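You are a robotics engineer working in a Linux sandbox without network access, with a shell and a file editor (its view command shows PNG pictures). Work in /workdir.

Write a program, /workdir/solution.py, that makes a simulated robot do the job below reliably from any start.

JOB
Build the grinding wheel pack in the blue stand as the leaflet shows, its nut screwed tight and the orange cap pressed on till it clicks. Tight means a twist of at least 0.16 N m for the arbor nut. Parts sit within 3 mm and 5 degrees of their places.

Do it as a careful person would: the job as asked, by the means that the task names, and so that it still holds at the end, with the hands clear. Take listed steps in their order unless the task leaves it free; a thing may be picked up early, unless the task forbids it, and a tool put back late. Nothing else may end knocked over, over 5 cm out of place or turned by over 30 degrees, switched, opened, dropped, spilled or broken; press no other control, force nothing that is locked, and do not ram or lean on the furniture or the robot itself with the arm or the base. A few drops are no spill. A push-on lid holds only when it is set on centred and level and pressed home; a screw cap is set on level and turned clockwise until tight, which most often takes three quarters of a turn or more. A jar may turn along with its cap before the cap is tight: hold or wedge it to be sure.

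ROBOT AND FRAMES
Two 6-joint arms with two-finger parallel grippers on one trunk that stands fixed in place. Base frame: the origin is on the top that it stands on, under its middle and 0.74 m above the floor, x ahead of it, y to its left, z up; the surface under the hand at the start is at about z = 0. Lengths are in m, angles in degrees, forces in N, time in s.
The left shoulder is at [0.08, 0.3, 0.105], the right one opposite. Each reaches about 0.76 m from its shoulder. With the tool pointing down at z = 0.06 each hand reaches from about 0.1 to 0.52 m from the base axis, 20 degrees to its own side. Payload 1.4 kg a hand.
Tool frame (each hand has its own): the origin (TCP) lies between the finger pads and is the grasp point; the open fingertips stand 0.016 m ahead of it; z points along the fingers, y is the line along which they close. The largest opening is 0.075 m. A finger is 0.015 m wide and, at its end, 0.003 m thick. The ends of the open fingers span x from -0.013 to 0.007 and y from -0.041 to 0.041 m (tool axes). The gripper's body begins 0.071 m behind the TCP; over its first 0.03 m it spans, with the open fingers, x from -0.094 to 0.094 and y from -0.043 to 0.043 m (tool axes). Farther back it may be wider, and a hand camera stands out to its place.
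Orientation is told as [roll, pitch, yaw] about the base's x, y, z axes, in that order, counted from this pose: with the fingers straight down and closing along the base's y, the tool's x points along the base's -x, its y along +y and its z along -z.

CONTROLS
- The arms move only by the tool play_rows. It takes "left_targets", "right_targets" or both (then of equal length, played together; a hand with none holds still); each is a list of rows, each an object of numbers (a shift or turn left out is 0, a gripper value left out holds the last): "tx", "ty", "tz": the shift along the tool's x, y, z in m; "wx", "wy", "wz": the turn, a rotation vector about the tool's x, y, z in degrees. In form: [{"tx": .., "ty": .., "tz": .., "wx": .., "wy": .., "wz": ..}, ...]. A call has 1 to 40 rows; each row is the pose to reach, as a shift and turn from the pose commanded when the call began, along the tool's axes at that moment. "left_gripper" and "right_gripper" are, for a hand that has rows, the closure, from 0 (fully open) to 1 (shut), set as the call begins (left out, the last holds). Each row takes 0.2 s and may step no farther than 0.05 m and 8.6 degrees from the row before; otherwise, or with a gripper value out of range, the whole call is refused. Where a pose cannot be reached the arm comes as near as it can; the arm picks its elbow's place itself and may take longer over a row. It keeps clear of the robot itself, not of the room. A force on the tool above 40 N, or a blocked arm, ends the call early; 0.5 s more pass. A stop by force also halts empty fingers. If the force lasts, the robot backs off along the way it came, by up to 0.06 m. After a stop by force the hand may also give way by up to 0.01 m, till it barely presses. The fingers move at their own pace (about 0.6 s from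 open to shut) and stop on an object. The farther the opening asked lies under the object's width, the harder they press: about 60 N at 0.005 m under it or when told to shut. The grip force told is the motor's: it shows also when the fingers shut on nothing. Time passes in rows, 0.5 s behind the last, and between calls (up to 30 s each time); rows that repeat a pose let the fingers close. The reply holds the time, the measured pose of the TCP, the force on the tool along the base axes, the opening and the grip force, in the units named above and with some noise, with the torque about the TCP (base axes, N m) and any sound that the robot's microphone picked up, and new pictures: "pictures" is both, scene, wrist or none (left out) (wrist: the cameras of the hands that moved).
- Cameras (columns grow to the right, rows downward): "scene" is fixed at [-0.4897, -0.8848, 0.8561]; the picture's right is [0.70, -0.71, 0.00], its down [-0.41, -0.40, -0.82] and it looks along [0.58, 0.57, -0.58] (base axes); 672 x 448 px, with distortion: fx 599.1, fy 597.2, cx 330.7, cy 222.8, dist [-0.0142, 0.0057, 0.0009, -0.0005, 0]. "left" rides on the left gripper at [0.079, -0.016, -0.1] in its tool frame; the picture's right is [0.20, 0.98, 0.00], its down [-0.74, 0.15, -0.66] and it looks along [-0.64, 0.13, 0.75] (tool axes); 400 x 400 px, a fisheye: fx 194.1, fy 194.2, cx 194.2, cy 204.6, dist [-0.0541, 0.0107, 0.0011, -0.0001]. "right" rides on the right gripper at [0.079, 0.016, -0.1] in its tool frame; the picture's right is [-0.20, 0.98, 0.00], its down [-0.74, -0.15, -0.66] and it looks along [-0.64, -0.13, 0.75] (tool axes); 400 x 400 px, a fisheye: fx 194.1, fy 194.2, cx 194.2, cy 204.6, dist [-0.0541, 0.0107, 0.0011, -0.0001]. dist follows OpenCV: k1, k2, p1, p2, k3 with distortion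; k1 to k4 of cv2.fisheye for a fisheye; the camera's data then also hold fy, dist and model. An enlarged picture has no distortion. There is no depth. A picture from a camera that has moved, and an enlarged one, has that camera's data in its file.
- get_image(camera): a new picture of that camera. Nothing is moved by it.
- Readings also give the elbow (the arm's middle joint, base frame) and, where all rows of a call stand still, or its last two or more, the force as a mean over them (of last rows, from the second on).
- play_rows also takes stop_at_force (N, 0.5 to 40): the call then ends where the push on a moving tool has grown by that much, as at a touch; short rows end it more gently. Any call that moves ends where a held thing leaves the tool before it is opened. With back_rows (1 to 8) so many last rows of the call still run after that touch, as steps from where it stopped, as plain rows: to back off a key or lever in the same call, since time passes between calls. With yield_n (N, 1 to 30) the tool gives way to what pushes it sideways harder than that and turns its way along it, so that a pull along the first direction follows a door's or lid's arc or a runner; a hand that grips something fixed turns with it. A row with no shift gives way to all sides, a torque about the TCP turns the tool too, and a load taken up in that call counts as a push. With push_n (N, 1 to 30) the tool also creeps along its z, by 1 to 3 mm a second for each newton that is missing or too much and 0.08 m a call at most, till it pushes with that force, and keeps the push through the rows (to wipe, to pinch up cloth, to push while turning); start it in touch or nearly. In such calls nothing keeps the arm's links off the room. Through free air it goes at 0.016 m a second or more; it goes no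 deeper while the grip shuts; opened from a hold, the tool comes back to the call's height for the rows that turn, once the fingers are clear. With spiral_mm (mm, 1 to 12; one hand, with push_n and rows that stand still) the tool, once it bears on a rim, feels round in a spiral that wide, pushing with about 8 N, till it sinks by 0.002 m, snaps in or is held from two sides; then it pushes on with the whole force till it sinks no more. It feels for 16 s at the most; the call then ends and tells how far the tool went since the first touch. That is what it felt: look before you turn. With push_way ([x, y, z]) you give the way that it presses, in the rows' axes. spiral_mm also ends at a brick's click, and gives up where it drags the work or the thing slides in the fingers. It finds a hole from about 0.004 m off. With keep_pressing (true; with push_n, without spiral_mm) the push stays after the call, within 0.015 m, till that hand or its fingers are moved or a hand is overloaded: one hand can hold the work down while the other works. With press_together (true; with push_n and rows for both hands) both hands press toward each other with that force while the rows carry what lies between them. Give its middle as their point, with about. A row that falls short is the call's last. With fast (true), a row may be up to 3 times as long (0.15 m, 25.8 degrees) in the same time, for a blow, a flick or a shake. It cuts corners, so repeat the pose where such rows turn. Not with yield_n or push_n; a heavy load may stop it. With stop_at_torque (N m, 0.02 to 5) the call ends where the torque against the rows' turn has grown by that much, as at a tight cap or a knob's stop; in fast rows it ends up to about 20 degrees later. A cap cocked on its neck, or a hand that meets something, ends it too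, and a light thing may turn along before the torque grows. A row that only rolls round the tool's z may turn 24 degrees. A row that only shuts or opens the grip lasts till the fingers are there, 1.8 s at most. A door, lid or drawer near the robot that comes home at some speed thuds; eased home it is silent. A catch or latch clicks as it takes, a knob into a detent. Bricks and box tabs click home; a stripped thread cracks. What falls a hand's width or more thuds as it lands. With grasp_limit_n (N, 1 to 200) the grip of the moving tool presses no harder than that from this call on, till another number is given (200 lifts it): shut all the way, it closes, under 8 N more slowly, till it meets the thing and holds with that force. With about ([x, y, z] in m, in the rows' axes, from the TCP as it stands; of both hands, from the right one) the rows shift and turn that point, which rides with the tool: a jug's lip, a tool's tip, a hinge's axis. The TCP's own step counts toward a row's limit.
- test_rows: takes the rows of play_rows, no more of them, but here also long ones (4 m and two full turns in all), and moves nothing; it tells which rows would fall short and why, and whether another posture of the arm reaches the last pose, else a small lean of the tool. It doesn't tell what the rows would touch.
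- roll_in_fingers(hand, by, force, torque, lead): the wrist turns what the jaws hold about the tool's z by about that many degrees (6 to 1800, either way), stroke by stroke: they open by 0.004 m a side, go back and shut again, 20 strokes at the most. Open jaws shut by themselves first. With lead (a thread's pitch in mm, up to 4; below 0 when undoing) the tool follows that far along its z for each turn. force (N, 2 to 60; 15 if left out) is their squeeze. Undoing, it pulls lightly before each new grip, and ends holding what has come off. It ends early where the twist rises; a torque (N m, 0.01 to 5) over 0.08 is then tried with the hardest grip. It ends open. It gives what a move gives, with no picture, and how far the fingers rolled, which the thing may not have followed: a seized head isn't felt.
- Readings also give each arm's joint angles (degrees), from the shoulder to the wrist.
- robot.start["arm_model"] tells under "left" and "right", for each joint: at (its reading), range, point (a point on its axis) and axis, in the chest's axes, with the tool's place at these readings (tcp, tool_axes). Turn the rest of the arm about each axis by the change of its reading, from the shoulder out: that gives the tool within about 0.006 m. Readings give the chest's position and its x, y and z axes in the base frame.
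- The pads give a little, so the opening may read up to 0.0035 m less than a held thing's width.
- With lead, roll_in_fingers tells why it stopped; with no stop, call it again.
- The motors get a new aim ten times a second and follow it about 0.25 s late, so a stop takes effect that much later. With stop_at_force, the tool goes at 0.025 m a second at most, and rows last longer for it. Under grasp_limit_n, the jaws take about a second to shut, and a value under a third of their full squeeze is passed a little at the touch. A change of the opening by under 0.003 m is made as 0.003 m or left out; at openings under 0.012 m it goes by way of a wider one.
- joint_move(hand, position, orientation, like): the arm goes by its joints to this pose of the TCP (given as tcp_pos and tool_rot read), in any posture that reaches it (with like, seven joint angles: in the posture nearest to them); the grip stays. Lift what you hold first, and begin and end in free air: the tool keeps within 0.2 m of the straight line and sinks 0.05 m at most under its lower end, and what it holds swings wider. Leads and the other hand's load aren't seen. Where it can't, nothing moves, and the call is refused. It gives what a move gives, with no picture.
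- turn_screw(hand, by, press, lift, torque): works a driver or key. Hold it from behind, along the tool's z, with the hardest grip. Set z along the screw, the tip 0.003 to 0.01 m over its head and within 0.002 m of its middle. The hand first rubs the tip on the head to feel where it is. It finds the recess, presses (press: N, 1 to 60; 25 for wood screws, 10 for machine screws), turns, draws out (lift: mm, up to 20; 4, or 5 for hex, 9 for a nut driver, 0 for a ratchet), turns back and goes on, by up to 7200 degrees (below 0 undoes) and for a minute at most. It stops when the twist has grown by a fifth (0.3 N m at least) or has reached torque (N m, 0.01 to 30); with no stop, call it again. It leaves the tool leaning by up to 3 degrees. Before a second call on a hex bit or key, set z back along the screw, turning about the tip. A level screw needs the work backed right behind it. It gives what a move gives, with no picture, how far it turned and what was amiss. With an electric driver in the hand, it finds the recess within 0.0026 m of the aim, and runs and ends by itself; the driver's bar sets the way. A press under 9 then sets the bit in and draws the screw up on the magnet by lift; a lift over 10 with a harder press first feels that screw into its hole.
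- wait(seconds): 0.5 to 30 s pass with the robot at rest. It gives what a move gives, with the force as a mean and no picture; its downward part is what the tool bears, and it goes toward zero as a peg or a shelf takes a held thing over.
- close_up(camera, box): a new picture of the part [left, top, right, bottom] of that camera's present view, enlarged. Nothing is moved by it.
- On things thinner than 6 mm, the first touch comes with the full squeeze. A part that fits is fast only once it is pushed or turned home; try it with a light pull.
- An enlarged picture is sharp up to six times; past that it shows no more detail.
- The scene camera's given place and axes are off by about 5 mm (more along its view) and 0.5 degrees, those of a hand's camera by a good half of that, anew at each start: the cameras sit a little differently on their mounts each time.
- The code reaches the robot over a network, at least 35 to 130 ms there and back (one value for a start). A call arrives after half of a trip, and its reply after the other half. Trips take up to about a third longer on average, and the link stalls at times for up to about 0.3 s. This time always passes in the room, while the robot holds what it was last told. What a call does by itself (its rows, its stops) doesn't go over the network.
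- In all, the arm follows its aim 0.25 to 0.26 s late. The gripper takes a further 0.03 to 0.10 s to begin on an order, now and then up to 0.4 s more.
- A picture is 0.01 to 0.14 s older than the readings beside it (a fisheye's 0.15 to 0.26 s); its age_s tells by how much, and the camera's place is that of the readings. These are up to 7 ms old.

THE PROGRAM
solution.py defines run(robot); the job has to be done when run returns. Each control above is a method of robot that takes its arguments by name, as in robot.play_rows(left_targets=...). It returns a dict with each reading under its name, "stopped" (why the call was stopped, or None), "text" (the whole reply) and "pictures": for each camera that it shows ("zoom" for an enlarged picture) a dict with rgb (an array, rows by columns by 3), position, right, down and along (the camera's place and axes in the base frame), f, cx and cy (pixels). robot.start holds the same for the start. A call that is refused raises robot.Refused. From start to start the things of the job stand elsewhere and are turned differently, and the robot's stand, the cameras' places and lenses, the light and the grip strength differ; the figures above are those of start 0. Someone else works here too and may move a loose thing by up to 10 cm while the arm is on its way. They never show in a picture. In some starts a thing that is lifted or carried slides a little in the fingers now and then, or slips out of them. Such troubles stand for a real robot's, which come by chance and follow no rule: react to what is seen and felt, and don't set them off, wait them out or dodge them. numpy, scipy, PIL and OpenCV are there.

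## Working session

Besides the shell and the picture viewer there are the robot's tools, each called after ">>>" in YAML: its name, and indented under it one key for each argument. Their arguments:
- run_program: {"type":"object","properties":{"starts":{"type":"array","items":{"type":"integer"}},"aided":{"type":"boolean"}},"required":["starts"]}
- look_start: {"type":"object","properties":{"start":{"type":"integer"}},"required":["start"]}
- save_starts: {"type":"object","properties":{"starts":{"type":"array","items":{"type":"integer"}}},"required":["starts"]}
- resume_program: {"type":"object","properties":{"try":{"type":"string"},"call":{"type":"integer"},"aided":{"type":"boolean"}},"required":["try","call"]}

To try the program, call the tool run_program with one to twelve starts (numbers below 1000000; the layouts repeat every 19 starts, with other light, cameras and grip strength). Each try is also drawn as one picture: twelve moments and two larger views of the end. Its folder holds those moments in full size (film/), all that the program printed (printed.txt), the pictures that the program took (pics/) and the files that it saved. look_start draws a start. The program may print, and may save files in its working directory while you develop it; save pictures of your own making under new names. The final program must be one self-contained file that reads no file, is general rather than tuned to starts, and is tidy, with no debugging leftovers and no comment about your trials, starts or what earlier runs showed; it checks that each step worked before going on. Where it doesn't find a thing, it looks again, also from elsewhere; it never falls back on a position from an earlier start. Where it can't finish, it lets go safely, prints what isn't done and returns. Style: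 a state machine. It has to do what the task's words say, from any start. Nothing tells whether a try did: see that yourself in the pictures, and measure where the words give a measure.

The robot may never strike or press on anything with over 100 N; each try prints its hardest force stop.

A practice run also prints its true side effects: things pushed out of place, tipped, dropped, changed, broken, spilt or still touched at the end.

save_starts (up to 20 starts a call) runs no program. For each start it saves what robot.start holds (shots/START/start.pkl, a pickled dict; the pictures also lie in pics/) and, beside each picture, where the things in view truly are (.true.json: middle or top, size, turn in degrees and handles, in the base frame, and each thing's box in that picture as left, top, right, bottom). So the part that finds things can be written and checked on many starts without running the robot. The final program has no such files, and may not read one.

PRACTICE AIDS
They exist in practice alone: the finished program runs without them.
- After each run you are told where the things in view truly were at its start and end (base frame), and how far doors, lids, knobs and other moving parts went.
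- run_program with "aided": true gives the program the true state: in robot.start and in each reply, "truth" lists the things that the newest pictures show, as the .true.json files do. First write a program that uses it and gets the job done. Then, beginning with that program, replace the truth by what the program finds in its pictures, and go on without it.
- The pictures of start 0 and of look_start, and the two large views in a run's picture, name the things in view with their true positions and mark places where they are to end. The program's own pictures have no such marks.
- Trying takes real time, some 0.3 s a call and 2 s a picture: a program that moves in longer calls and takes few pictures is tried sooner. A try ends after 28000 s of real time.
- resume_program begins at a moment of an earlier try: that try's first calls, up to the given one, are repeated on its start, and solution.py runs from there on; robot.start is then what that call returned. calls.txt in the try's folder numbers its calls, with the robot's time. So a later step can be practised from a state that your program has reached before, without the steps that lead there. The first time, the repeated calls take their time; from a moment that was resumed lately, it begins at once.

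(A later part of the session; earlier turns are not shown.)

```bash
cd /workdir && ls -R runs/002_start3; cat runs/002_start3/calls.txt; head -c 600 runs/002_start3/printed.txt; cat runs/002_start3/pics/*zoom.json
```

```text
runs/002_start3:
calls.txt
film
film.png
pics
printed.txt
solution.py

runs/002_start3/film:
00_0s.png
01_0s.png
02_0s.png
03_0s.png
04_0s.png
05_0s.png
06_1s.png
07_1s.png
08_1s.png
09_1s.png
10_1s.png
11_1s.png

runs/002_start3/pics:
000_left.json
000_left.png
000_right.json
000_right.png
000_scene.json
000_scene.png
001_zoom.json
001_zoom.png
002_zoom.json
002_zoom.png
003_zoom.json
003_zoom.png
004_zoom.json
004_zoom.png
005_zoom.json
005_zoom.png
006_zoom.json
006_zoom.png
007_zoom.json
007_zoom.png
008_zoom.json
008_zoom.png
009_zoom.json
009_zoom.png
1 0.1 s close_up
2 0.2 s close_up
3 0.2 s close_up
4 0.3 s close_up
5 0.4 s close_up
6 0.5 s close_up
7 0.6 s close_up
8 0.7 s close_up
9 0.8 s close_up
[{"name": "arbor stand", "centre": [0.266, 0.132, 0.023], "size": [0.14, 0.14, 0.045], "yaw": -90.0, "tilt": 0, "foot_top_z": [0.0, 0.045]}, {"name": "grinding arbor", "centre": [0.363, -0.195, 0.087], "size": [0.04, 0.04, 0.156], "yaw": -90.0, "tilt": 0, "foot_top_z": [0.009, 0.165]}, {"name": "red spacer", "centre": [0.241, -0.14, 0.013], "size": [0.032, 0.032, 0.01], "yaw": 16.0, "tilt": 0, "foot_top_z": [0.008, 0.018]}, {"name": "gold flat wheel", "centre": [0.254, 0.256, 0.013], "size": [0.058, 0.058, 0.01], "yaw": 78.0, "tilt": 0, "foot_top_z": [0.008, 0.018]}, {"name": "blue spacer", "c{"position": [-0.2333, -0.3709, 0.7898], "right": [0.707, -0.7072, 0.0], "down": [-0.5211, -0.5209, -0.6761], "along": [0.4782, 0.478, -0.7368], "f": 1111.3, "cx": 75.2, "cy": 434.1, "age_s": 0.055}{"position": [-0.2333, -0.3709, 0.7898], "right": [0.707,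 -0.7072, 0.0], "down": [-0.5211, -0.5209, -0.6761], "along": [0.4782, 0.478, -0.7368], "f": 3185.4, "cx": -132.2, "cy": 1241.6, "age_s": 0.045}{"position": [-0.2333, -0.3709, 0.7898], "right": [0.707, -0.7072, 0.0], "down": [-0.5211, -0.5209, -0.6761], "along": [0.4782, 0.478, -0.7368], "f": 2546.8, "cx": -415.9, "cy": 949.2, "age_s": 0.025}{"position": [-0.2333, -0.3709, 0.7898], "right": [0.707, -0.7072, 0.0], "down": [-0.5211, -0.5209, -0.6761], "along": [0.4782, 0.478, -0.7368], "f": 2551.0, "cx": -572.7, "cy": 772.3, "age_s": 0.048}{"position": [-0.2333, -0.3709, 0.7898], "right": [0.707, -0.7072, 0.0], "down": [-0.5211, -0.5209, -0.6761], "along": [0.4782, 0.478, -0.7368], "f": 2843.4, "cx": 17.5, "cy": 858.4, "age_s": 0.028}{"position": [-0.2333, -0.3709, 0.7898], "right": [0.707, -0.7072, 0.0], "down": [-0.5211, -0.5209, -0.6761], "along": [0.4782, 0.478, -0.7368], "f": 2840.8, "cx": -402.9, "cy": 709.3, "age_s": 0.051}{"position": [-0.2333, -0.3709, 0.7898], "right": [0.707, -0.7072, 0.0], "down": [-0.5211, -0.5209, -0.6761], "along": [0.4782, 0.478, -0.7368], "f": 3205.0, "cx": 5.1, "cy": 742.9, "age_s": 0.041}{"position": [-0.2333, -0.3709, 0.7898], "right": [0.707, -0.7072, 0.0], "down": [-0.5211, -0.5209, -0.6761], "along": [0.4782, 0.478, -0.7368], "f": 2563.5, "cx": -240.9, "cy": 460.4, "age_s": 0.054}{"position": [-0.2333, -0.3709, 0.7898], "right": [0.707, -0.7072, 0.0], "down": [-0.5211, -0.5209, -0.6761], "along": [0.4782, 0.478, -0.7368], "f": 2856.4, "cx": 339.2, "cy": 262.8, "age_s": 0.044}
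```

```bash
cd /workdir && cat > mont.py <<'EOF'
import sys
from PIL import Image
out=sys.argv[1]; cols=int(sys.argv[2]); sc=float(sys.argv[3]); fs=sys.argv[4:]
ims=[Image.open(f).convert('RGB') for f in fs]
ims=[im.resize((int(im.width*sc),int(im.height*sc)),Image.LANCZOS) for im in ims]
w=max(i.width for i in ims); h=max(i.height for i in ims)
rows=(len(ims)+cols-1)//cols
W=Image.new('RGB',(w*cols,h*rows))
for i,im in enumerate(ims): W.paste(im,((i%cols)*w,(i//cols)*h))
W.save(out)
EOF
python3 mont.py /tmp/a.png 2 1 runs/002_start3/pics/00{1,3,5,6,8,9}_zoom.png
```

```text
(no output)
```

View /tmp/a.png

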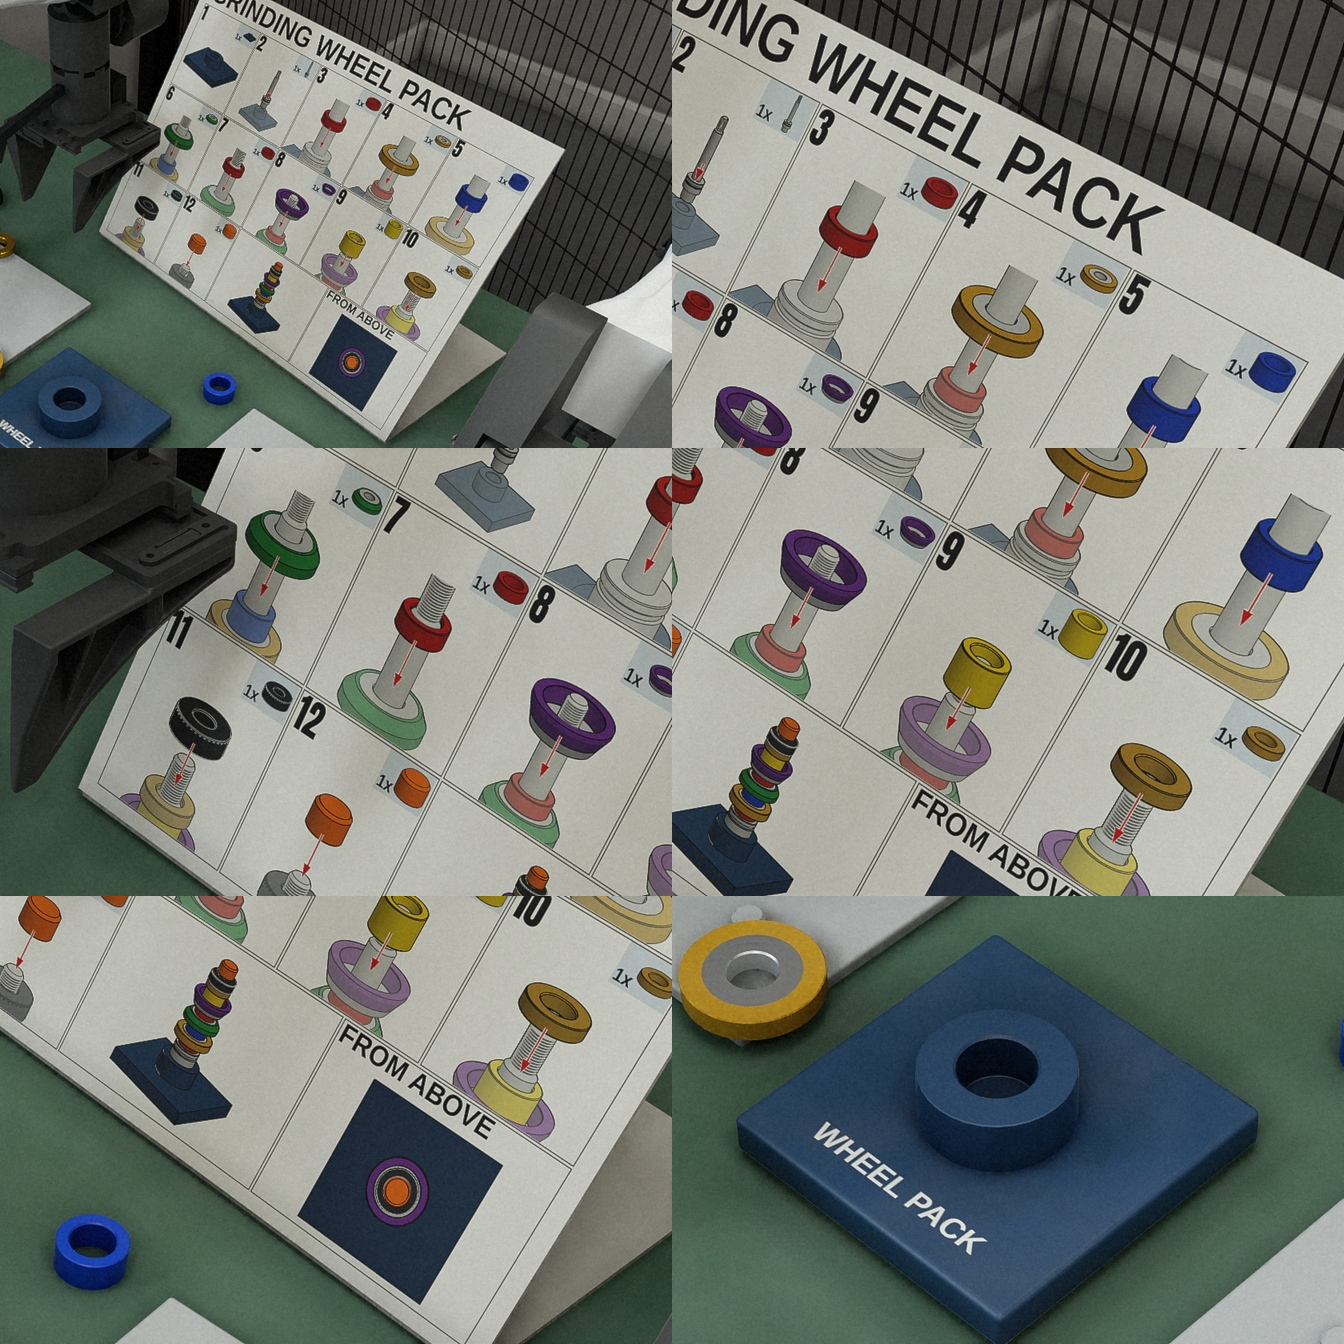

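View /tmp/m6.png

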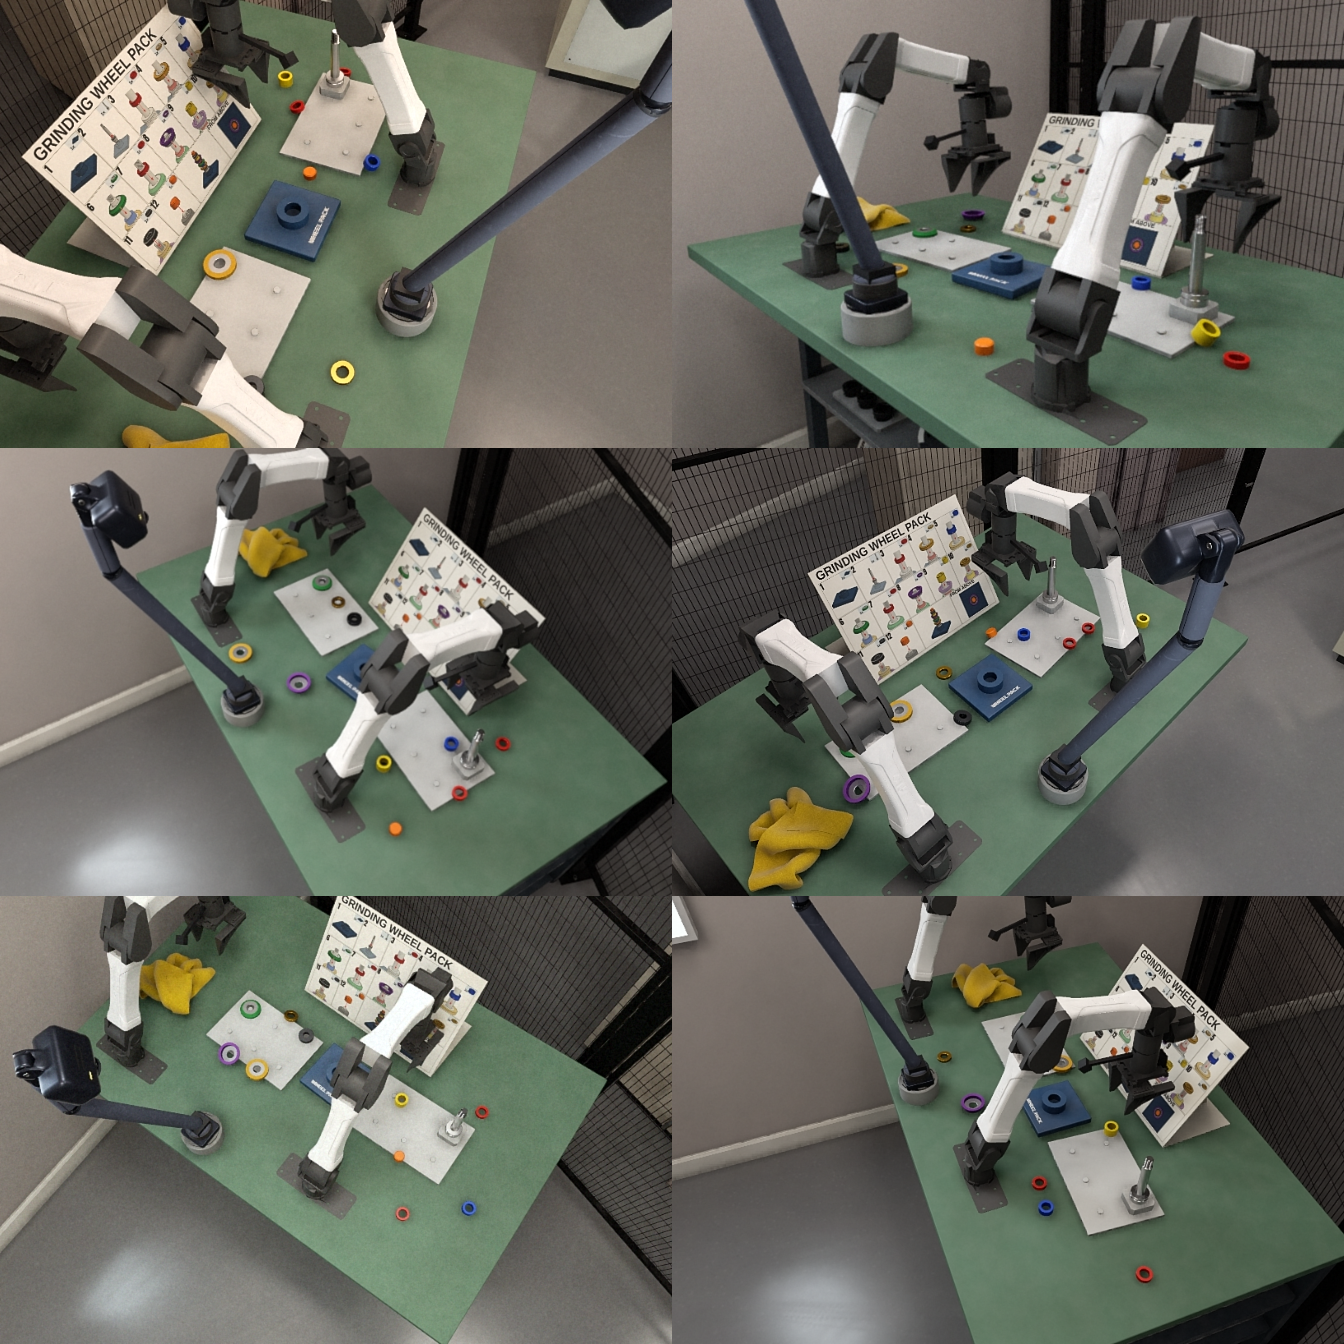

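View /tmp/m12.png

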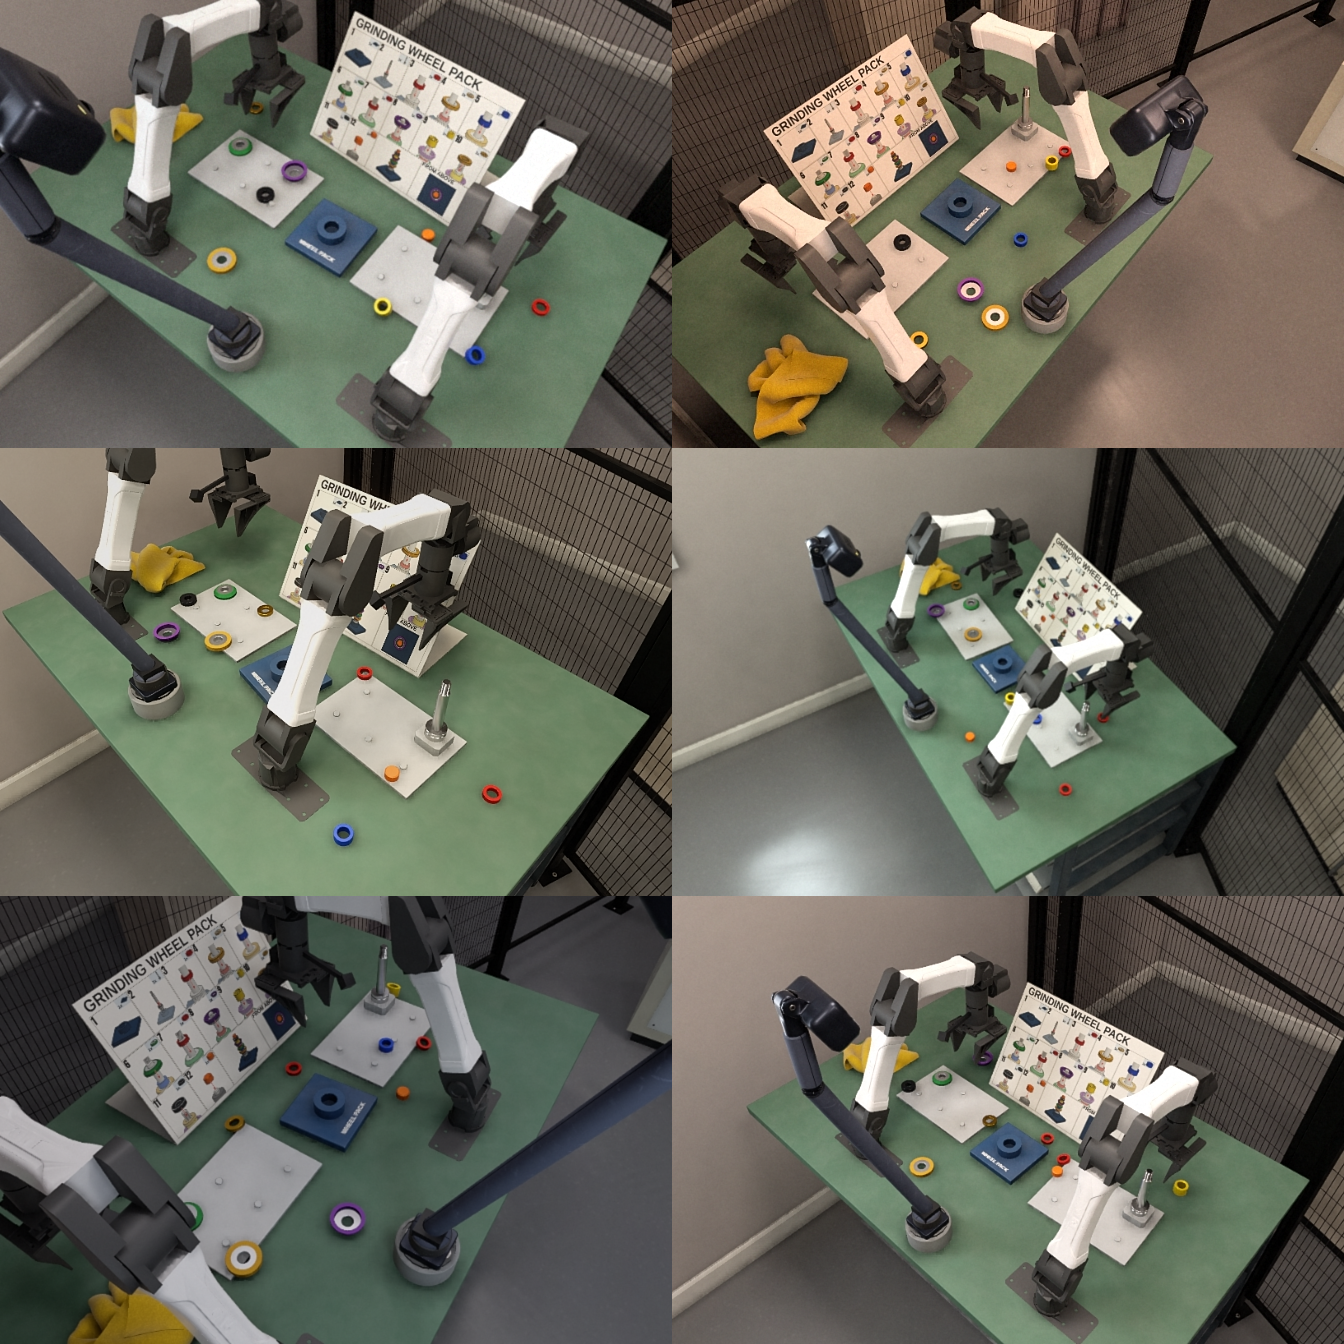

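```bash
cd /workdir && python3 -c "
import pickle, numpy as np
from scipy.spatial.transform import Rotation as R
np.set_printoptions(precision=4,suppress=True,linewidth=200)
for s in range(20):
    d=pickle.load(open(f'shots/{s}/start.pkl','rb'))
    p=d['pictures']['scene']
    print(s,p['position'],p['along'],p['f'],p['rgb'].shape,p.get('model'),d['chest position'],d['left_tcp_pos'],d['right_tcp_pos'], d['arm_model']['left']['point'][0])
for s in range(20):
    d=pickle.load(open(f'shots/{s}/start.pkl','rb'))
    for h in ['left','right']:
        p=d['pictures'][h]
        Rm=R.from_euler('xyz',d[h+'_tool_rot'],degrees=True).as_matrix()@np.diag([-1,1,-1])
        print(s,h,Rm.T@(p['position']-d[h+'_tcp_pos']),Rm.T@p['right'],Rm.T@p['along'],p['f'],p['cx'],p['cy'],p['rgb'].shape,p['model'],p['dist'])
"
```

```text
0 [-0.4897 -0.8848  0.8561] [ 0.5837  0.5714 -0.5769] 599.1 (448, 672, 3) radial [-0.0001, -0.0, 0.105] [0.4001, 0.2934, 0.1163] [0.3995, -0.2931, 0.1233] [0.06, 0.3, -0.0409]
1 [-0.0913 -0.6493  1.1192] [ 0.3006  0.4956 -0.8149] 599.1 (448, 672, 3) radial [-0.0001, 0.0001, 0.1049] [0.4003, 0.2924, 0.1157] [0.3987, -0.2926, 0.1227] [0.06, 0.3, -0.0409]
2 [-0.3127 -0.5357  1.1995] [ 0.3851  0.4658 -0.7967] 599.1 (448, 672, 3) radial [0.0, 0.0001, 0.1051] [0.3997, 0.292, 0.1164] [0.3992, -0.2921, 0.1231] [0.06, 0.3, -0.0409]
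3 [-0.2333 -0.3709  0.7898] [ 0.4782  0.478  -0.7368] 575.8 (448, 672, 3) radial [0.0, -0.0, 0.105] [0.4004, 0.2916, 0.1164] [0.3992, -0.2925, 0.1229] [0.06, 0.3, -0.0409]
4 [0.0022 0.111  1.0348] [ 0.276  -0.173  -0.9455] 599.1 (448, 672, 3) radial [0.0, -0.0001, 0.1051] [0.4003, 0.2926, 0.1129] [0.4004, -0.2934, 0.1222] [0.06, 0.3, -0.0409]
5 [-0.184  -0.5144  0.618 ] [ 0.5015  0.6444 -0.5772] 549.0 (448, 672, 3) radial [0.0001, -0.0, 0.105] [0.4001, 0.2922, 0.1153] [0.3992, -0.2931, 0.1224] [0.06, 0.3, -0.0409]
6 [-0.0198  0.4378  0.902 ] [ 0.1912 -0.5206 -0.8321] 564.8 (448, 672, 3) radial [-0.0, 0.0, 0.1048] [0.3991, 0.2924, 0.1164] [0.4013, -0.2926, 0.1229] [0.06, 0.3, -0.0409]
7 [-0.4114 -0.7047  0.3693] [ 0.6601  0.7094 -0.2471] 597.3 (448, 672, 3) radial [-0.0001, 0.0, 0.1049] [0.3988, 0.2919, 0.1162] [0.4008, -0.2935, 0.1227] [0.06, 0.3, -0.0409]
8 [-0.2121 -0.7681  1.2293] [ 0.2908  0.4971 -0.8175] 599.1 (448, 672, 3) radial [-0.0001, 0.0001, 0.1049] [0.3964, 0.2932, 0.1182] [0.4006, -0.2922, 0.1229] [0.06, 0.3, -0.0409]
9 [-0.3559  0.5433  1.0963] [ 0.4534 -0.4644 -0.7608] 599.1 (448, 672, 3) radial [-0.0002, -0.0, 0.1052] [0.3993, 0.2918, 0.115] [0.3998, -0.2919, 0.1229] [0.06, 0.3, -0.0409]
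10 [-0.2021 -0.5211  1.4045] [ 0.2818  0.1991 -0.9386] 593.0 (448, 672, 3) radial [0.0, -0.0001, 0.105] [0.398, 0.2926, 0.1124] [0.3997, -0.292, 0.1226] [0.06, 0.3, -0.0409]
11 [-0.1608 -1.0641  1.0927] [ 0.2277  0.62   -0.7509] 599.1 (448, 672, 3) radial [0.0001, 0.0001, 0.1049] [0.3954, 0.2919, 0.1234] [0.3994, -0.2941, 0.1225] [0.06, 0.3, -0.0409]
12 [-0.2373 -0.4025  0.9736] [ 0.4737  0.3644 -0.8017] 559.0 (448, 672, 3) radial [-0.0, 0.0, 0.105] [0.3982, 0.2926, 0.1157] [0.4004, -0.2933, 0.1226] [0.06, 0.3, -0.0409]
13 [-0.3103  0.5211  1.1664] [ 0.3655 -0.4499 -0.8149] 599.1 (448, 672, 3) radial [-0.0001, -0.0001, 0.105] [0.3983, 0.2921, 0.1156] [0.3997, -0.2927, 0.1229] [0.06, 0.3, -0.0409]
14 [-0.2577 -0.7548  0.7875] [ 0.4952  0.5195 -0.6964] 531.5 (448, 672, 3) radial [0.0001, 0.0, 0.105] [0.4002, 0.2915, 0.1175] [0.3993, -0.2924, 0.1247] [0.06, 0.3, -0.0409]
15 [-0.3344 -1.0002  1.4388] [ 0.3265  0.5501 -0.7686] 599.1 (448, 672, 3) radial [0.0001, -0.0001, 0.1053] [0.399, 0.2926, 0.1156] [0.3996, -0.2925, 0.1228] [0.06, 0.3, -0.0409]
16 [-0.0881  0.4104  0.8336] [ 0.3425 -0.5323 -0.7742] 564.2 (448, 672, 3) radial [-0.0, -0.0, 0.1049] [0.4003, 0.2922, 0.1114] [0.3994, -0.2926, 0.1227] [0.06, 0.3, -0.0409]
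17 [-0.4278 -0.6353  1.1308] [ 0.5066  0.4864 -0.7119] 599.1 (448, 672, 3) radial [0.0, -0.0002, 0.1048] [0.3994, 0.2922, 0.1166] [0.3989, -0.2922, 0.1233] [0.06, 0.3, -0.0409]
18 [-0.2437 -0.7746  0.9209] [ 0.4146  0.6422 -0.6447] 599.1 (448, 672, 3) radial [0.0002, -0.0, 0.1051] [0.3986, 0.292, 0.1172] [0.3989, -0.2927, 0.1229] [0.06, 0.3, -0.0409]
19 [0.0382 0.1187 1.0384] [ 0.2433 -0.1498 -0.9583] 591.8 (448, 672, 3) radial [-0.0002, -0.0001, 0.105] [0.4005, 0.2934, 0.1164] [0.3996, -0.2932, 0.1232] [0.06, 0.3, -0.0409]
0 left [ 0.0791 -0.0158 -0.1003] [ 0.2019  0.9794 -0.0011] [-0.6432  0.1335  0.754 ] 194.1 194.2 204.6 (400, 400, 3) fisheye [-0.0541  0.0107  0.0011 -0.0001]
0 right [ 0.0787  0.0166 -0.0998] [-0.2032  0.9792 -0.001 ] [-0.6436 -0.1328  0.7537] 194.1 194.2 204.6 (400, 400, 3) fisheye [-0.0541  0.0107  0.0011 -0.0001]
1 left [ 0.0796 -0.017  -0.0997] [ 0.2046  0.9788 -0.0004] [-0.6433  0.1348  0.7537] 194.1 194.2 204.6 (400, 400, 3) fisheye [-0.0541  0.0107  0.0011 -0.0001]
1 right [ 0.0793  0.0157 -0.0994] [-0.2014  0.9795 -0.0007] [-0.6438 -0.1318  0.7537] 194.1 194.2 204.6 (400, 400, 3) fisheye [-0.0541  0.0107  0.0011 -0.0001]
2 left [ 0.0786 -0.0158 -0.1003] [ 0.2023  0.9794 -0.0024] [-0.6427  0.1346  0.7542] 194.1 194.2 204.6 (400, 400, 3) fisheye [-0.0541  0.0107  0.0011 -0.0001]
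2 right [ 0.078   0.0164 -0.0997] [-0.2036  0.979  -0.0013] [-0.6428 -0.1327  0.7544] 194.1 194.2 204.6 (400, 400, 3) fisheye [-0.0541  0.0107  0.0011 -0.0001]
3 left [ 0.0794 -0.0159 -0.1   ] [ 0.2028  0.9792 -0.0004] [-0.6435  0.1336  0.7537] 194.1 194.2 204.6 (400, 400, 3) fisheye [-0.0541  0.0107  0.0011 -0.0001]
3 right [ 0.0789  0.0169 -0.0995] [-0.2023  0.9794 -0.0007] [-0.6437 -0.1325  0.7537] 194.1 194.2 204.6 (400, 400, 3) fisheye [-0.0541  0.0107  0.0011 -0.0001]
4 left [ 0.078  -0.0158 -0.1002] [0.203  0.9792 0.0002] [-0.6419  0.1329  0.7553] 194.1 194.2 204.6 (400, 400, 3) fisheye [-0.0541  0.0107  0.0011 -0.0001]
4 right [ 0.0779  0.0162 -0.0999] [-0.2028  0.9792  0.0007] [-0.6413 -0.1335  0.7556] 194.1 194.2 204.6 (400, 400, 3) fisheye [-0.0541  0.0107  0.0011 -0.0001]
5 left [ 0.0784 -0.0156 -0.1003] [ 0.2033  0.9791 -0.0021] [-0.6422  0.1349  0.7546] 194.1 194.2 204.6 (400, 400, 3) fisheye [-0.0541  0.0107  0.0011 -0.0001]
5 right [ 0.0784  0.0167 -0.0999] [-0.2031  0.9791 -0.0006] [-0.6418 -0.1327  0.7553] 194.1 194.2 204.6 (400, 400, 3) fisheye [-0.0541  0.0107  0.0011 -0.0001]
6 left [ 0.078  -0.016  -0.1004] [0.2032 0.9792 0.0015] [-0.6433  0.1323  0.7541] 194.1 194.2 204.6 (400, 400, 3) fisheye [-0.0541  0.0107  0.0011 -0.0001]
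6 right [ 0.0783  0.0158 -0.0998] [-0.2039  0.979   0.0003] [-0.643  -0.1341  0.754 ] 194.1 194.2 204.6 (400, 400, 3) fisheye [-0.0541  0.0107  0.0011 -0.0001]
7 left [ 0.0792 -0.0163 -0.1003] [0.2027 0.9792 0.0006] [-0.6416  0.1325  0.7555] 194.1 194.2 204.6 (400, 400, 3) fisheye [-0.0541  0.0107  0.0011 -0.0001]
7 right [ 0.0788  0.0167 -0.0999] [-0.2029  0.9792  0.0019] [-0.6422 -0.1346  0.7546] 194.1 194.2 204.6 (400, 400, 3) fisheye [-0.0541  0.0107  0.0011 -0.0001]
8 left [ 0.0792 -0.0164 -0.1002] [ 0.202   0.9794 -0.0001] [-0.6438  0.1328  0.7537] 194.1 194.2 204.6 (400, 400, 3) fisheye [-0.0541  0.0107  0.0011 -0.0001]
8 right [ 0.0792  0.0168 -0.0992] [-0.2028  0.9792 -0.0003] [-0.6436 -0.1331  0.7537] 194.1 194.2 204.6 (400, 400, 3) fisheye [-0.0541  0.0107  0.0011 -0.0001]
9 left [ 0.0782 -0.0163 -0.1003] [0.2016 0.9796 0.0001] [-0.6439  0.1325  0.7536] 194.1 194.2 204.6 (400, 400, 3) fisheye [-0.0541  0.0107  0.0011 -0.0001]
9 right [ 0.0786  0.0158 -0.0998] [-0.2044  0.9789 -0.0011] [-0.6434 -0.1335  0.7538] 194.1 194.2 204.6 (400, 400, 3) fisheye [-0.0541  0.0107  0.0011 -0.0001]
10 left [ 0.0786 -0.017  -0.1003] [ 0.2026  0.9793 -0.0013] [-0.6427  0.1339  0.7544] 194.1 194.2 204.6 (400, 400, 3) fisheye [-0.0541  0.0107  0.0011 -0.0001]
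10 right [ 0.0792  0.0159 -0.0997] [-0.2025  0.9793 -0.0004] [-0.6433 -0.1327  0.754 ] 194.1 194.2 204.6 (400, 400, 3) fisheye [-0.0541  0.0107  0.0011 -0.0001]
11 left [ 0.0791 -0.0165 -0.1003] [ 0.2013  0.9795 -0.0003] [-0.6437  0.1325  0.7538] 194.1 194.2 204.6 (400, 400, 3) fisheye [-0.0541  0.0107  0.0011 -0.0001]
11 right [ 0.0792  0.0164 -0.0997] [-0.2043  0.9789 -0.0003] [-0.6431 -0.134   0.754 ] 194.1 194.2 204.6 (400, 400, 3) fisheye [-0.0541  0.0107  0.0011 -0.0001]
12 left [ 0.0787 -0.0168 -0.1001] [0.2032 0.9791 0.0007] [-0.6433  0.1331  0.7539] 194.1 194.2 204.6 (400, 400, 3) fisheye [-0.0541  0.0107  0.0011 -0.0001]
12 right [ 0.0791  0.0162 -0.0996] [-0.2041  0.9789 -0.0006] [-0.6442 -0.1338  0.7531] 194.1 194.2 204.6 (400, 400, 3) fisheye [-0.0541  0.0107  0.0011 -0.0001]
13 left [ 0.0795 -0.0162 -0.0999] [ 0.2024  0.9793 -0.0013] [-0.643  0.134  0.754] 194.1 194.2 204.6 (400, 400, 3) fisheye [-0.0541  0.0107  0.0011 -0.0001]
13 right [ 0.0791  0.0167 -0.0998] [-0.2038  0.979  -0.0001] [-0.6426 -0.1337  0.7546] 194.1 194.2 204.6 (400, 400, 3) fisheye [-0.0541  0.0107  0.0011 -0.0001]
14 left [ 0.0777 -0.0162 -0.1001] [ 0.2041  0.979  -0.0001] [-0.643  0.134  0.754] 194.1 194.2 204.6 (400, 400, 3) fisheye [-0.0541  0.0107  0.0011 -0.0001]
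14 right [ 0.0784  0.016  -0.0999] [-0.2023  0.9793 -0.0009] [-0.6437 -0.1323  0.7539] 194.1 194.2 204.6 (400, 400, 3) fisheye [-0.0541  0.0107  0.0011 -0.0001]
15 left [ 0.0782 -0.0161 -0.1   ] [ 0.2049  0.9788 -0.    ] [-0.6427  0.1346  0.7542] 194.1 194.2 204.6 (400, 400, 3) fisheye [-0.0541  0.0107  0.0011 -0.0001]
15 right [ 0.0783  0.0163 -0.0996] [-0.2011  0.9796  0.0006] [-0.6431 -0.1325  0.7542] 194.1 194.2 204.6 (400, 400, 3) fisheye [-0.0541  0.0107  0.0011 -0.0001]
16 left [ 0.0779 -0.0153 -0.1003] [0.2024 0.9793 0.0005] [-0.6435  0.1327  0.7538] 194.1 194.2 204.6 (400, 400, 3) fisheye [-0.0541  0.0107  0.0011 -0.0001]
16 right [ 0.0779  0.0165 -0.0996] [-0.2035  0.9791  0.0007] [-0.6431 -0.1342  0.7539] 194.1 194.2 204.6 (400, 400, 3) fisheye [-0.0541  0.0107  0.0011 -0.0001]
17 left [ 0.0782 -0.0157 -0.1001] [ 0.2019  0.9794 -0.0001] [-0.6442  0.1329  0.7532] 194.1 194.2 204.6 (400, 400, 3) fisheye [-0.0541  0.0107  0.0011 -0.0001]
17 right [ 0.0779  0.0167 -0.0997] [-0.2036  0.9791 -0.0011] [-0.6438 -0.1331  0.7536] 194.1 194.2 204.6 (400, 400, 3) fisheye [-0.0541  0.0107  0.0011 -0.0001]
18 left [ 0.0782 -0.0168 -0.1003] [ 0.2043  0.9789 -0.0001] [-0.6415  0.1339  0.7554] 194.1 194.2 204.6 (400, 400, 3) fisheye [-0.0541  0.0107  0.0011 -0.0001]
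18 right [ 0.0784  0.0159 -0.0996] [-0.2015  0.9795  0.0009] [-0.6418 -0.1328  0.7553] 194.1 194.2 204.6 (400, 400, 3) fisheye [-0.0541  0.0107  0.0011 -0.0001]
19 left [ 0.0788 -0.0157 -0.1003] [ 0.2025  0.9793 -0.0011] [-0.6423  0.1336  0.7548] 194.1 194.2 204.6 (400, 400, 3) fisheye [-0.0541  0.0107  0.0011 -0.0001]
19 right [ 0.0783  0.0165 -0.0998] [-0.2026  0.9793 -0.0006] [-0.6427 -0.1324  0.7545] 194.1 194.2 204.6 (400, 400, 3) fisheye [-0.0541  0.0107  0.0011 -0.0001]
```

```bash
cd /workdir && cat > solution.py <<'EOF'
import numpy as np, cv2, json, pickle
def proj(p, P):
    d = np.array(P) - p['position']
    return (p['cx'] + p['f'] * d @ p['right'] / (d @ p['along']), p['cy'] + p['f'] * d @ p['down'] / (d @ p['along']), d @ p['along'])
def run(robot):
    s = robot.start
    p = s['pictures']['scene']
    L = [(t['name'], t['centre'], max(t['size'])) for t in s['truth'] if 'size' in t and 'board' not in t['name']]
    a = [t for t in s['truth'] if t['name']=='grinding arbor'][0]['centre']
    L += [('arbor top', [a[0],a[1],0.14], 0.03), ('arbor foot', [a[0],a[1],0.04], 0.05)]
    L += [(h, np.array(s[h+'_tcp_pos'])+[0,0,0.07], 0.2) for h in ('left','right')]
    k=0
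    for name, c, size in L:
        u, v, d = proj(p, c)
        h = max(20, 0.65*size*p['f']/d)
        if name=='leaflet': h*=0.7
        box=[max(0,u-1.5*h), max(0,v-h), min(672,u+1.5*h), min(448,v+h)]
        try:
            r = robot.close_up(camera='scene', box=[int(b) for b in box])
            k+=1
            z=r['pictures']['zoom']
            print(k,name,c,z['f'],z['rgb'].shape)
        except robot.Refused as e:
            print(name, e)
EOF
```

```text
(no output)
```

>>> run_program:
  starts: [7,6]
  aided: true

```text
start 7: the program ran to its end; ended at 1 s after 16 calls; force stops 0; side effects: none; picture: runs/003_start7/film.png
truly, at the start (base frame, m): arbor stand middle [0.28, 0.025, 0.023], turned -82.0 degrees; grinding arbor middle [0.363, -0.295, 0.087], turned -90.0 degrees; gold flat wheel middle [0.152, 0.2, 0.005], turned 3.0 degrees; blue spacer middle [0.407, -0.172, 0.016], turned 88.0 degrees; green bevel wheel middle [0.336, 0.351, 0.014], turned -83.0 degrees; red spacer middle [0.282, -0.403, 0.005], turned -23.0 degrees; purple cup wheel middle [0.524, 0.406, 0.009], turned -15.0 degrees; yellow spacer middle [0.305, -0.347, 0.017], turned -39.0 degrees; brass washer middle [0.445, 0.332, 0.004], turned -46.0 degrees; arbor nut middle [0.152, 0.399, 0.006], turned 112.0 degrees; thread cap middle [0.07, -0.154, 0.008], turned 145.0 degrees; wheel board middle [0.304, 0.262, 0.007], turned -83.0 degrees; spacer board middle [0.32, -0.21, 0.015], turned -90.0 degrees; duster middle [0.286, 0.542, 0.023], its own corners [[0.331, 0.58, 0.001], [0.387, 0.484, 0.002], [0.283, 0.556, 0.058], [0.262, 0.645, 0.001]], 23% lying open; leaflet middle [0.582, 0.05, 0.133], turned -90.0 degrees
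truly, at the end (base frame, m): arbor stand middle [0.28, 0.025, 0.023], turned -82.0 degrees; grinding arbor middle [0.363, -0.295, 0.087], turned -90.0 degrees; gold flat wheel middle [0.152, 0.2, 0.005], turned 3.0 degrees; blue spacer middle [0.407, -0.172, 0.016], turned 88.0 degrees; green bevel wheel middle [0.336, 0.351, 0.014], turned -83.0 degrees; red spacer middle [0.282, -0.403, 0.005], turned -23.0 degrees; purple cup wheel middle [0.524, 0.406, 0.009], turned -15.0 degrees; yellow spacer middle [0.305, -0.347, 0.017], turned -39.0 degrees; brass washer middle [0.445, 0.332, 0.004], turned -46.0 degrees; arbor nut middle [0.152, 0.399, 0.006], turned 112.0 degrees; thread cap middle [0.07, -0.154, 0.008], turned 145.0 degrees; wheel board middle [0.304, 0.262, 0.007], turned -83.0 degrees; spacer board middle [0.32, -0.21, 0.015], turned -90.0 degrees; duster middle [0.286, 0.542, 0.023], its own corners [[0.331, 0.58, 0.001], [0.387, 0.484, 0.002], [0.283, 0.556, 0.058], [0.262, 0.645, 0.001]], 23% lying open; leaflet middle [0.582, 0.05, 0.133], turned -90.0 degrees
1 arbor stand [0.28, 0.025, 0.023] 2588.8 (448, 672, 3)
2 grinding arbor [0.363, -0.295, 0.087] 1909.6 (448, 672, 3)
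3 gold flat wheel [0.152, 0.2, 0.005] 6465.1 (448, 672, 3)
4 blue spacer [0.407, -0.172, 0.016] 6655.4 (448, 672, 3)
5 green bevel wheel [0.336, 0.351, 0.014] 6669.0 (448, 672, 3)
6 red spacer [0.282, -0.403, 0.005] 6628.2 (448, 672, 3)
7 purple cup wheel [0.524, 0.406, 0.009] 6669.0 (448, 672, 3)
8 yellow spacer [0.305, -0.347, 0.017] 6641.8 (448, 672, 3)
9 brass washer [0.445, 0.332, 0.004] 6669.0 (448, 672, 3)
10 arbor nut [0.152, 0.399, 0.006] 6669.0 (448, 672, 3)
11 thread cap [0.07, -0.154, 0.008] 6655.4 (448, 672, 3)
12 leaflet [0.582, 0.05, 0.133] 1452.8 (448, 672, 3)
13 arbor top [0.363, -0.295, 0.14] 6650.8 (448, 672, 3)
14 arbor foot [0.363, -0.295, 0.04] 6047.0 (448, 672, 3)
15 left [0.3988 0.2919 0.1862] 2200.4 (448, 672, 3)
16 right [ 0.4008 -0.2935  0.1927] 1490.9 (448, 672, 3)

start 6: the program ran to its end; ended at 2 s after 17 calls; force stops 0; side effects: none; picture: runs/003_start6/film.png
truly, at the start (base frame, m): arbor stand middle [0.248, -0.101, 0.023], turned -90.0 degrees; grinding arbor middle [0.298, -0.463, 0.087], turned -89.0 degrees; red spacer middle [0.297, -0.521, 0.009], turned 14.0 degrees; gold flat wheel middle [0.332, 0.037, 0.013], turned -23.0 degrees; blue spacer middle [0.153, -0.285, 0.012], turned -67.0 degrees; green bevel wheel middle [0.309, 0.213, 0.014], turned -92.0 degrees; red spacer middle [0.355, -0.38, 0.009], turned -105.0 degrees; purple cup wheel middle [0.477, 0.153, 0.009], turned 69.0 degrees; yellow spacer middle [0.413, -0.451, 0.011], turned -77.0 degrees; brass washer middle [0.062, 0.143, 0.004], turned -52.0 degrees; arbor nut middle [0.185, 0.221, 0.014], turned -113.0 degrees; thread cap middle [0.261, -0.218, 0.008], turned 5.0 degrees; spacer board middle [0.255, -0.378,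 0.015], turned -89.0 degrees; leaflet middle [0.519, -0.116, 0.133], turned -92.0 degrees; duster middle [0.236, 0.392, 0.023], its own corners [[0.281, 0.43, 0.001], [0.337, 0.334, 0.002], [0.233, 0.406, 0.058], [0.212, 0.495, 0.001]], 23% lying open; wheel board middle [0.264, 0.129, 0.007], turned -92.0 degrees
truly, at the end (base frame, m): arbor stand middle [0.248, -0.101, 0.023], turned -90.0 degrees; grinding arbor middle [0.298, -0.463, 0.087], turned -89.0 degrees; red spacer middle [0.297, -0.521, 0.009], turned 14.0 degrees; gold flat wheel middle [0.332, 0.037, 0.013], turned -23.0 degrees; blue spacer middle [0.153, -0.285, 0.012], turned -67.0 degrees; green bevel wheel middle [0.309, 0.213, 0.014], turned -92.0 degrees; red spacer middle [0.355, -0.38, 0.009], turned -105.0 degrees; purple cup wheel middle [0.477, 0.153, 0.009], turned 69.0 degrees; yellow spacer middle [0.413, -0.451, 0.011], turned -77.0 degrees; brass washer middle [0.062, 0.143, 0.004], turned -52.0 degrees; arbor nut middle [0.185, 0.221, 0.014], turned -113.0 degrees; thread cap middle [0.261, -0.218, 0.008], turned 5.0 degrees; spacer board middle [0.255, -0.378, 0.015], turned -89.0 degrees; leaflet middle [0.519, -0.116, 0.133], turned -92.0 degrees; duster middle [0.236, 0.392, 0.023], its own corners [[0.281, 0.43, 0.001], [0.337, 0.334, 0.002], [0.233, 0.406, 0.058], [0.212, 0.495, 0.001]], 23% lying open; wheel board middle [0.264, 0.129, 0.007], turned -92.0 degrees
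1 arbor stand [0.248, -0.101, 0.023] 2616.7 (448, 672, 3)
2 grinding arbor [0.298, -0.463, 0.087] 2666.8 (448, 672, 3)
3 red spacer [0.297, -0.521, 0.009] 6280.8 (448, 672, 3)
4 gold flat wheel [0.332, 0.037, 0.013] 6009.8 (448, 672, 3)
5 blue spacer [0.153, -0.285, 0.012] 6293.7 (448, 672, 3)
6 green bevel wheel [0.309, 0.213, 0.014] 5583.0 (448, 672, 3)
7 red spacer [0.355, -0.38, 0.009] 6280.8 (448, 672, 3)
8 purple cup wheel [0.477, 0.153, 0.009] 5718.3 (448, 672, 3)
9 yellow spacer [0.413, -0.451, 0.011] 6268.0 (448, 672, 3)
10 brass washer [0.062, 0.143, 0.004] 6280.8 (448, 672, 3)
11 arbor nut [0.185, 0.221, 0.014] 6280.8 (448, 672, 3)
12 thread cap [0.261, -0.218, 0.008] 6293.7 (448, 672, 3)
13 leaflet [0.519, -0.116, 0.133] 1199.1 (448, 672, 3)
14 arbor top [0.298, -0.463, 0.14] 6268.0 (448, 672, 3)
15 arbor foot [0.298, -0.463, 0.04] 6268.0 (448, 672, 3)
16 left [0.3991 0.2924 0.1864] 1281.4 (448, 672, 3)
17 right [ 0.4013 -0.2926  0.1929] 1800.9 (448, 672, 3)
```

```bash
cd /workdir && python3 mont.py /tmp/a.png 2 1 runs/003_start7/pics/0{02,13,14,01,15,16}_zoom.png;  python3 mont.py /tmp/b.png 3 0.66 runs/003_start6/pics/0{04,05,07,09,10,11,12,14,15}_zoom.png runs/003_start7/pics/0{05,07,08}_zoom.png
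```

```text
(no output)
```

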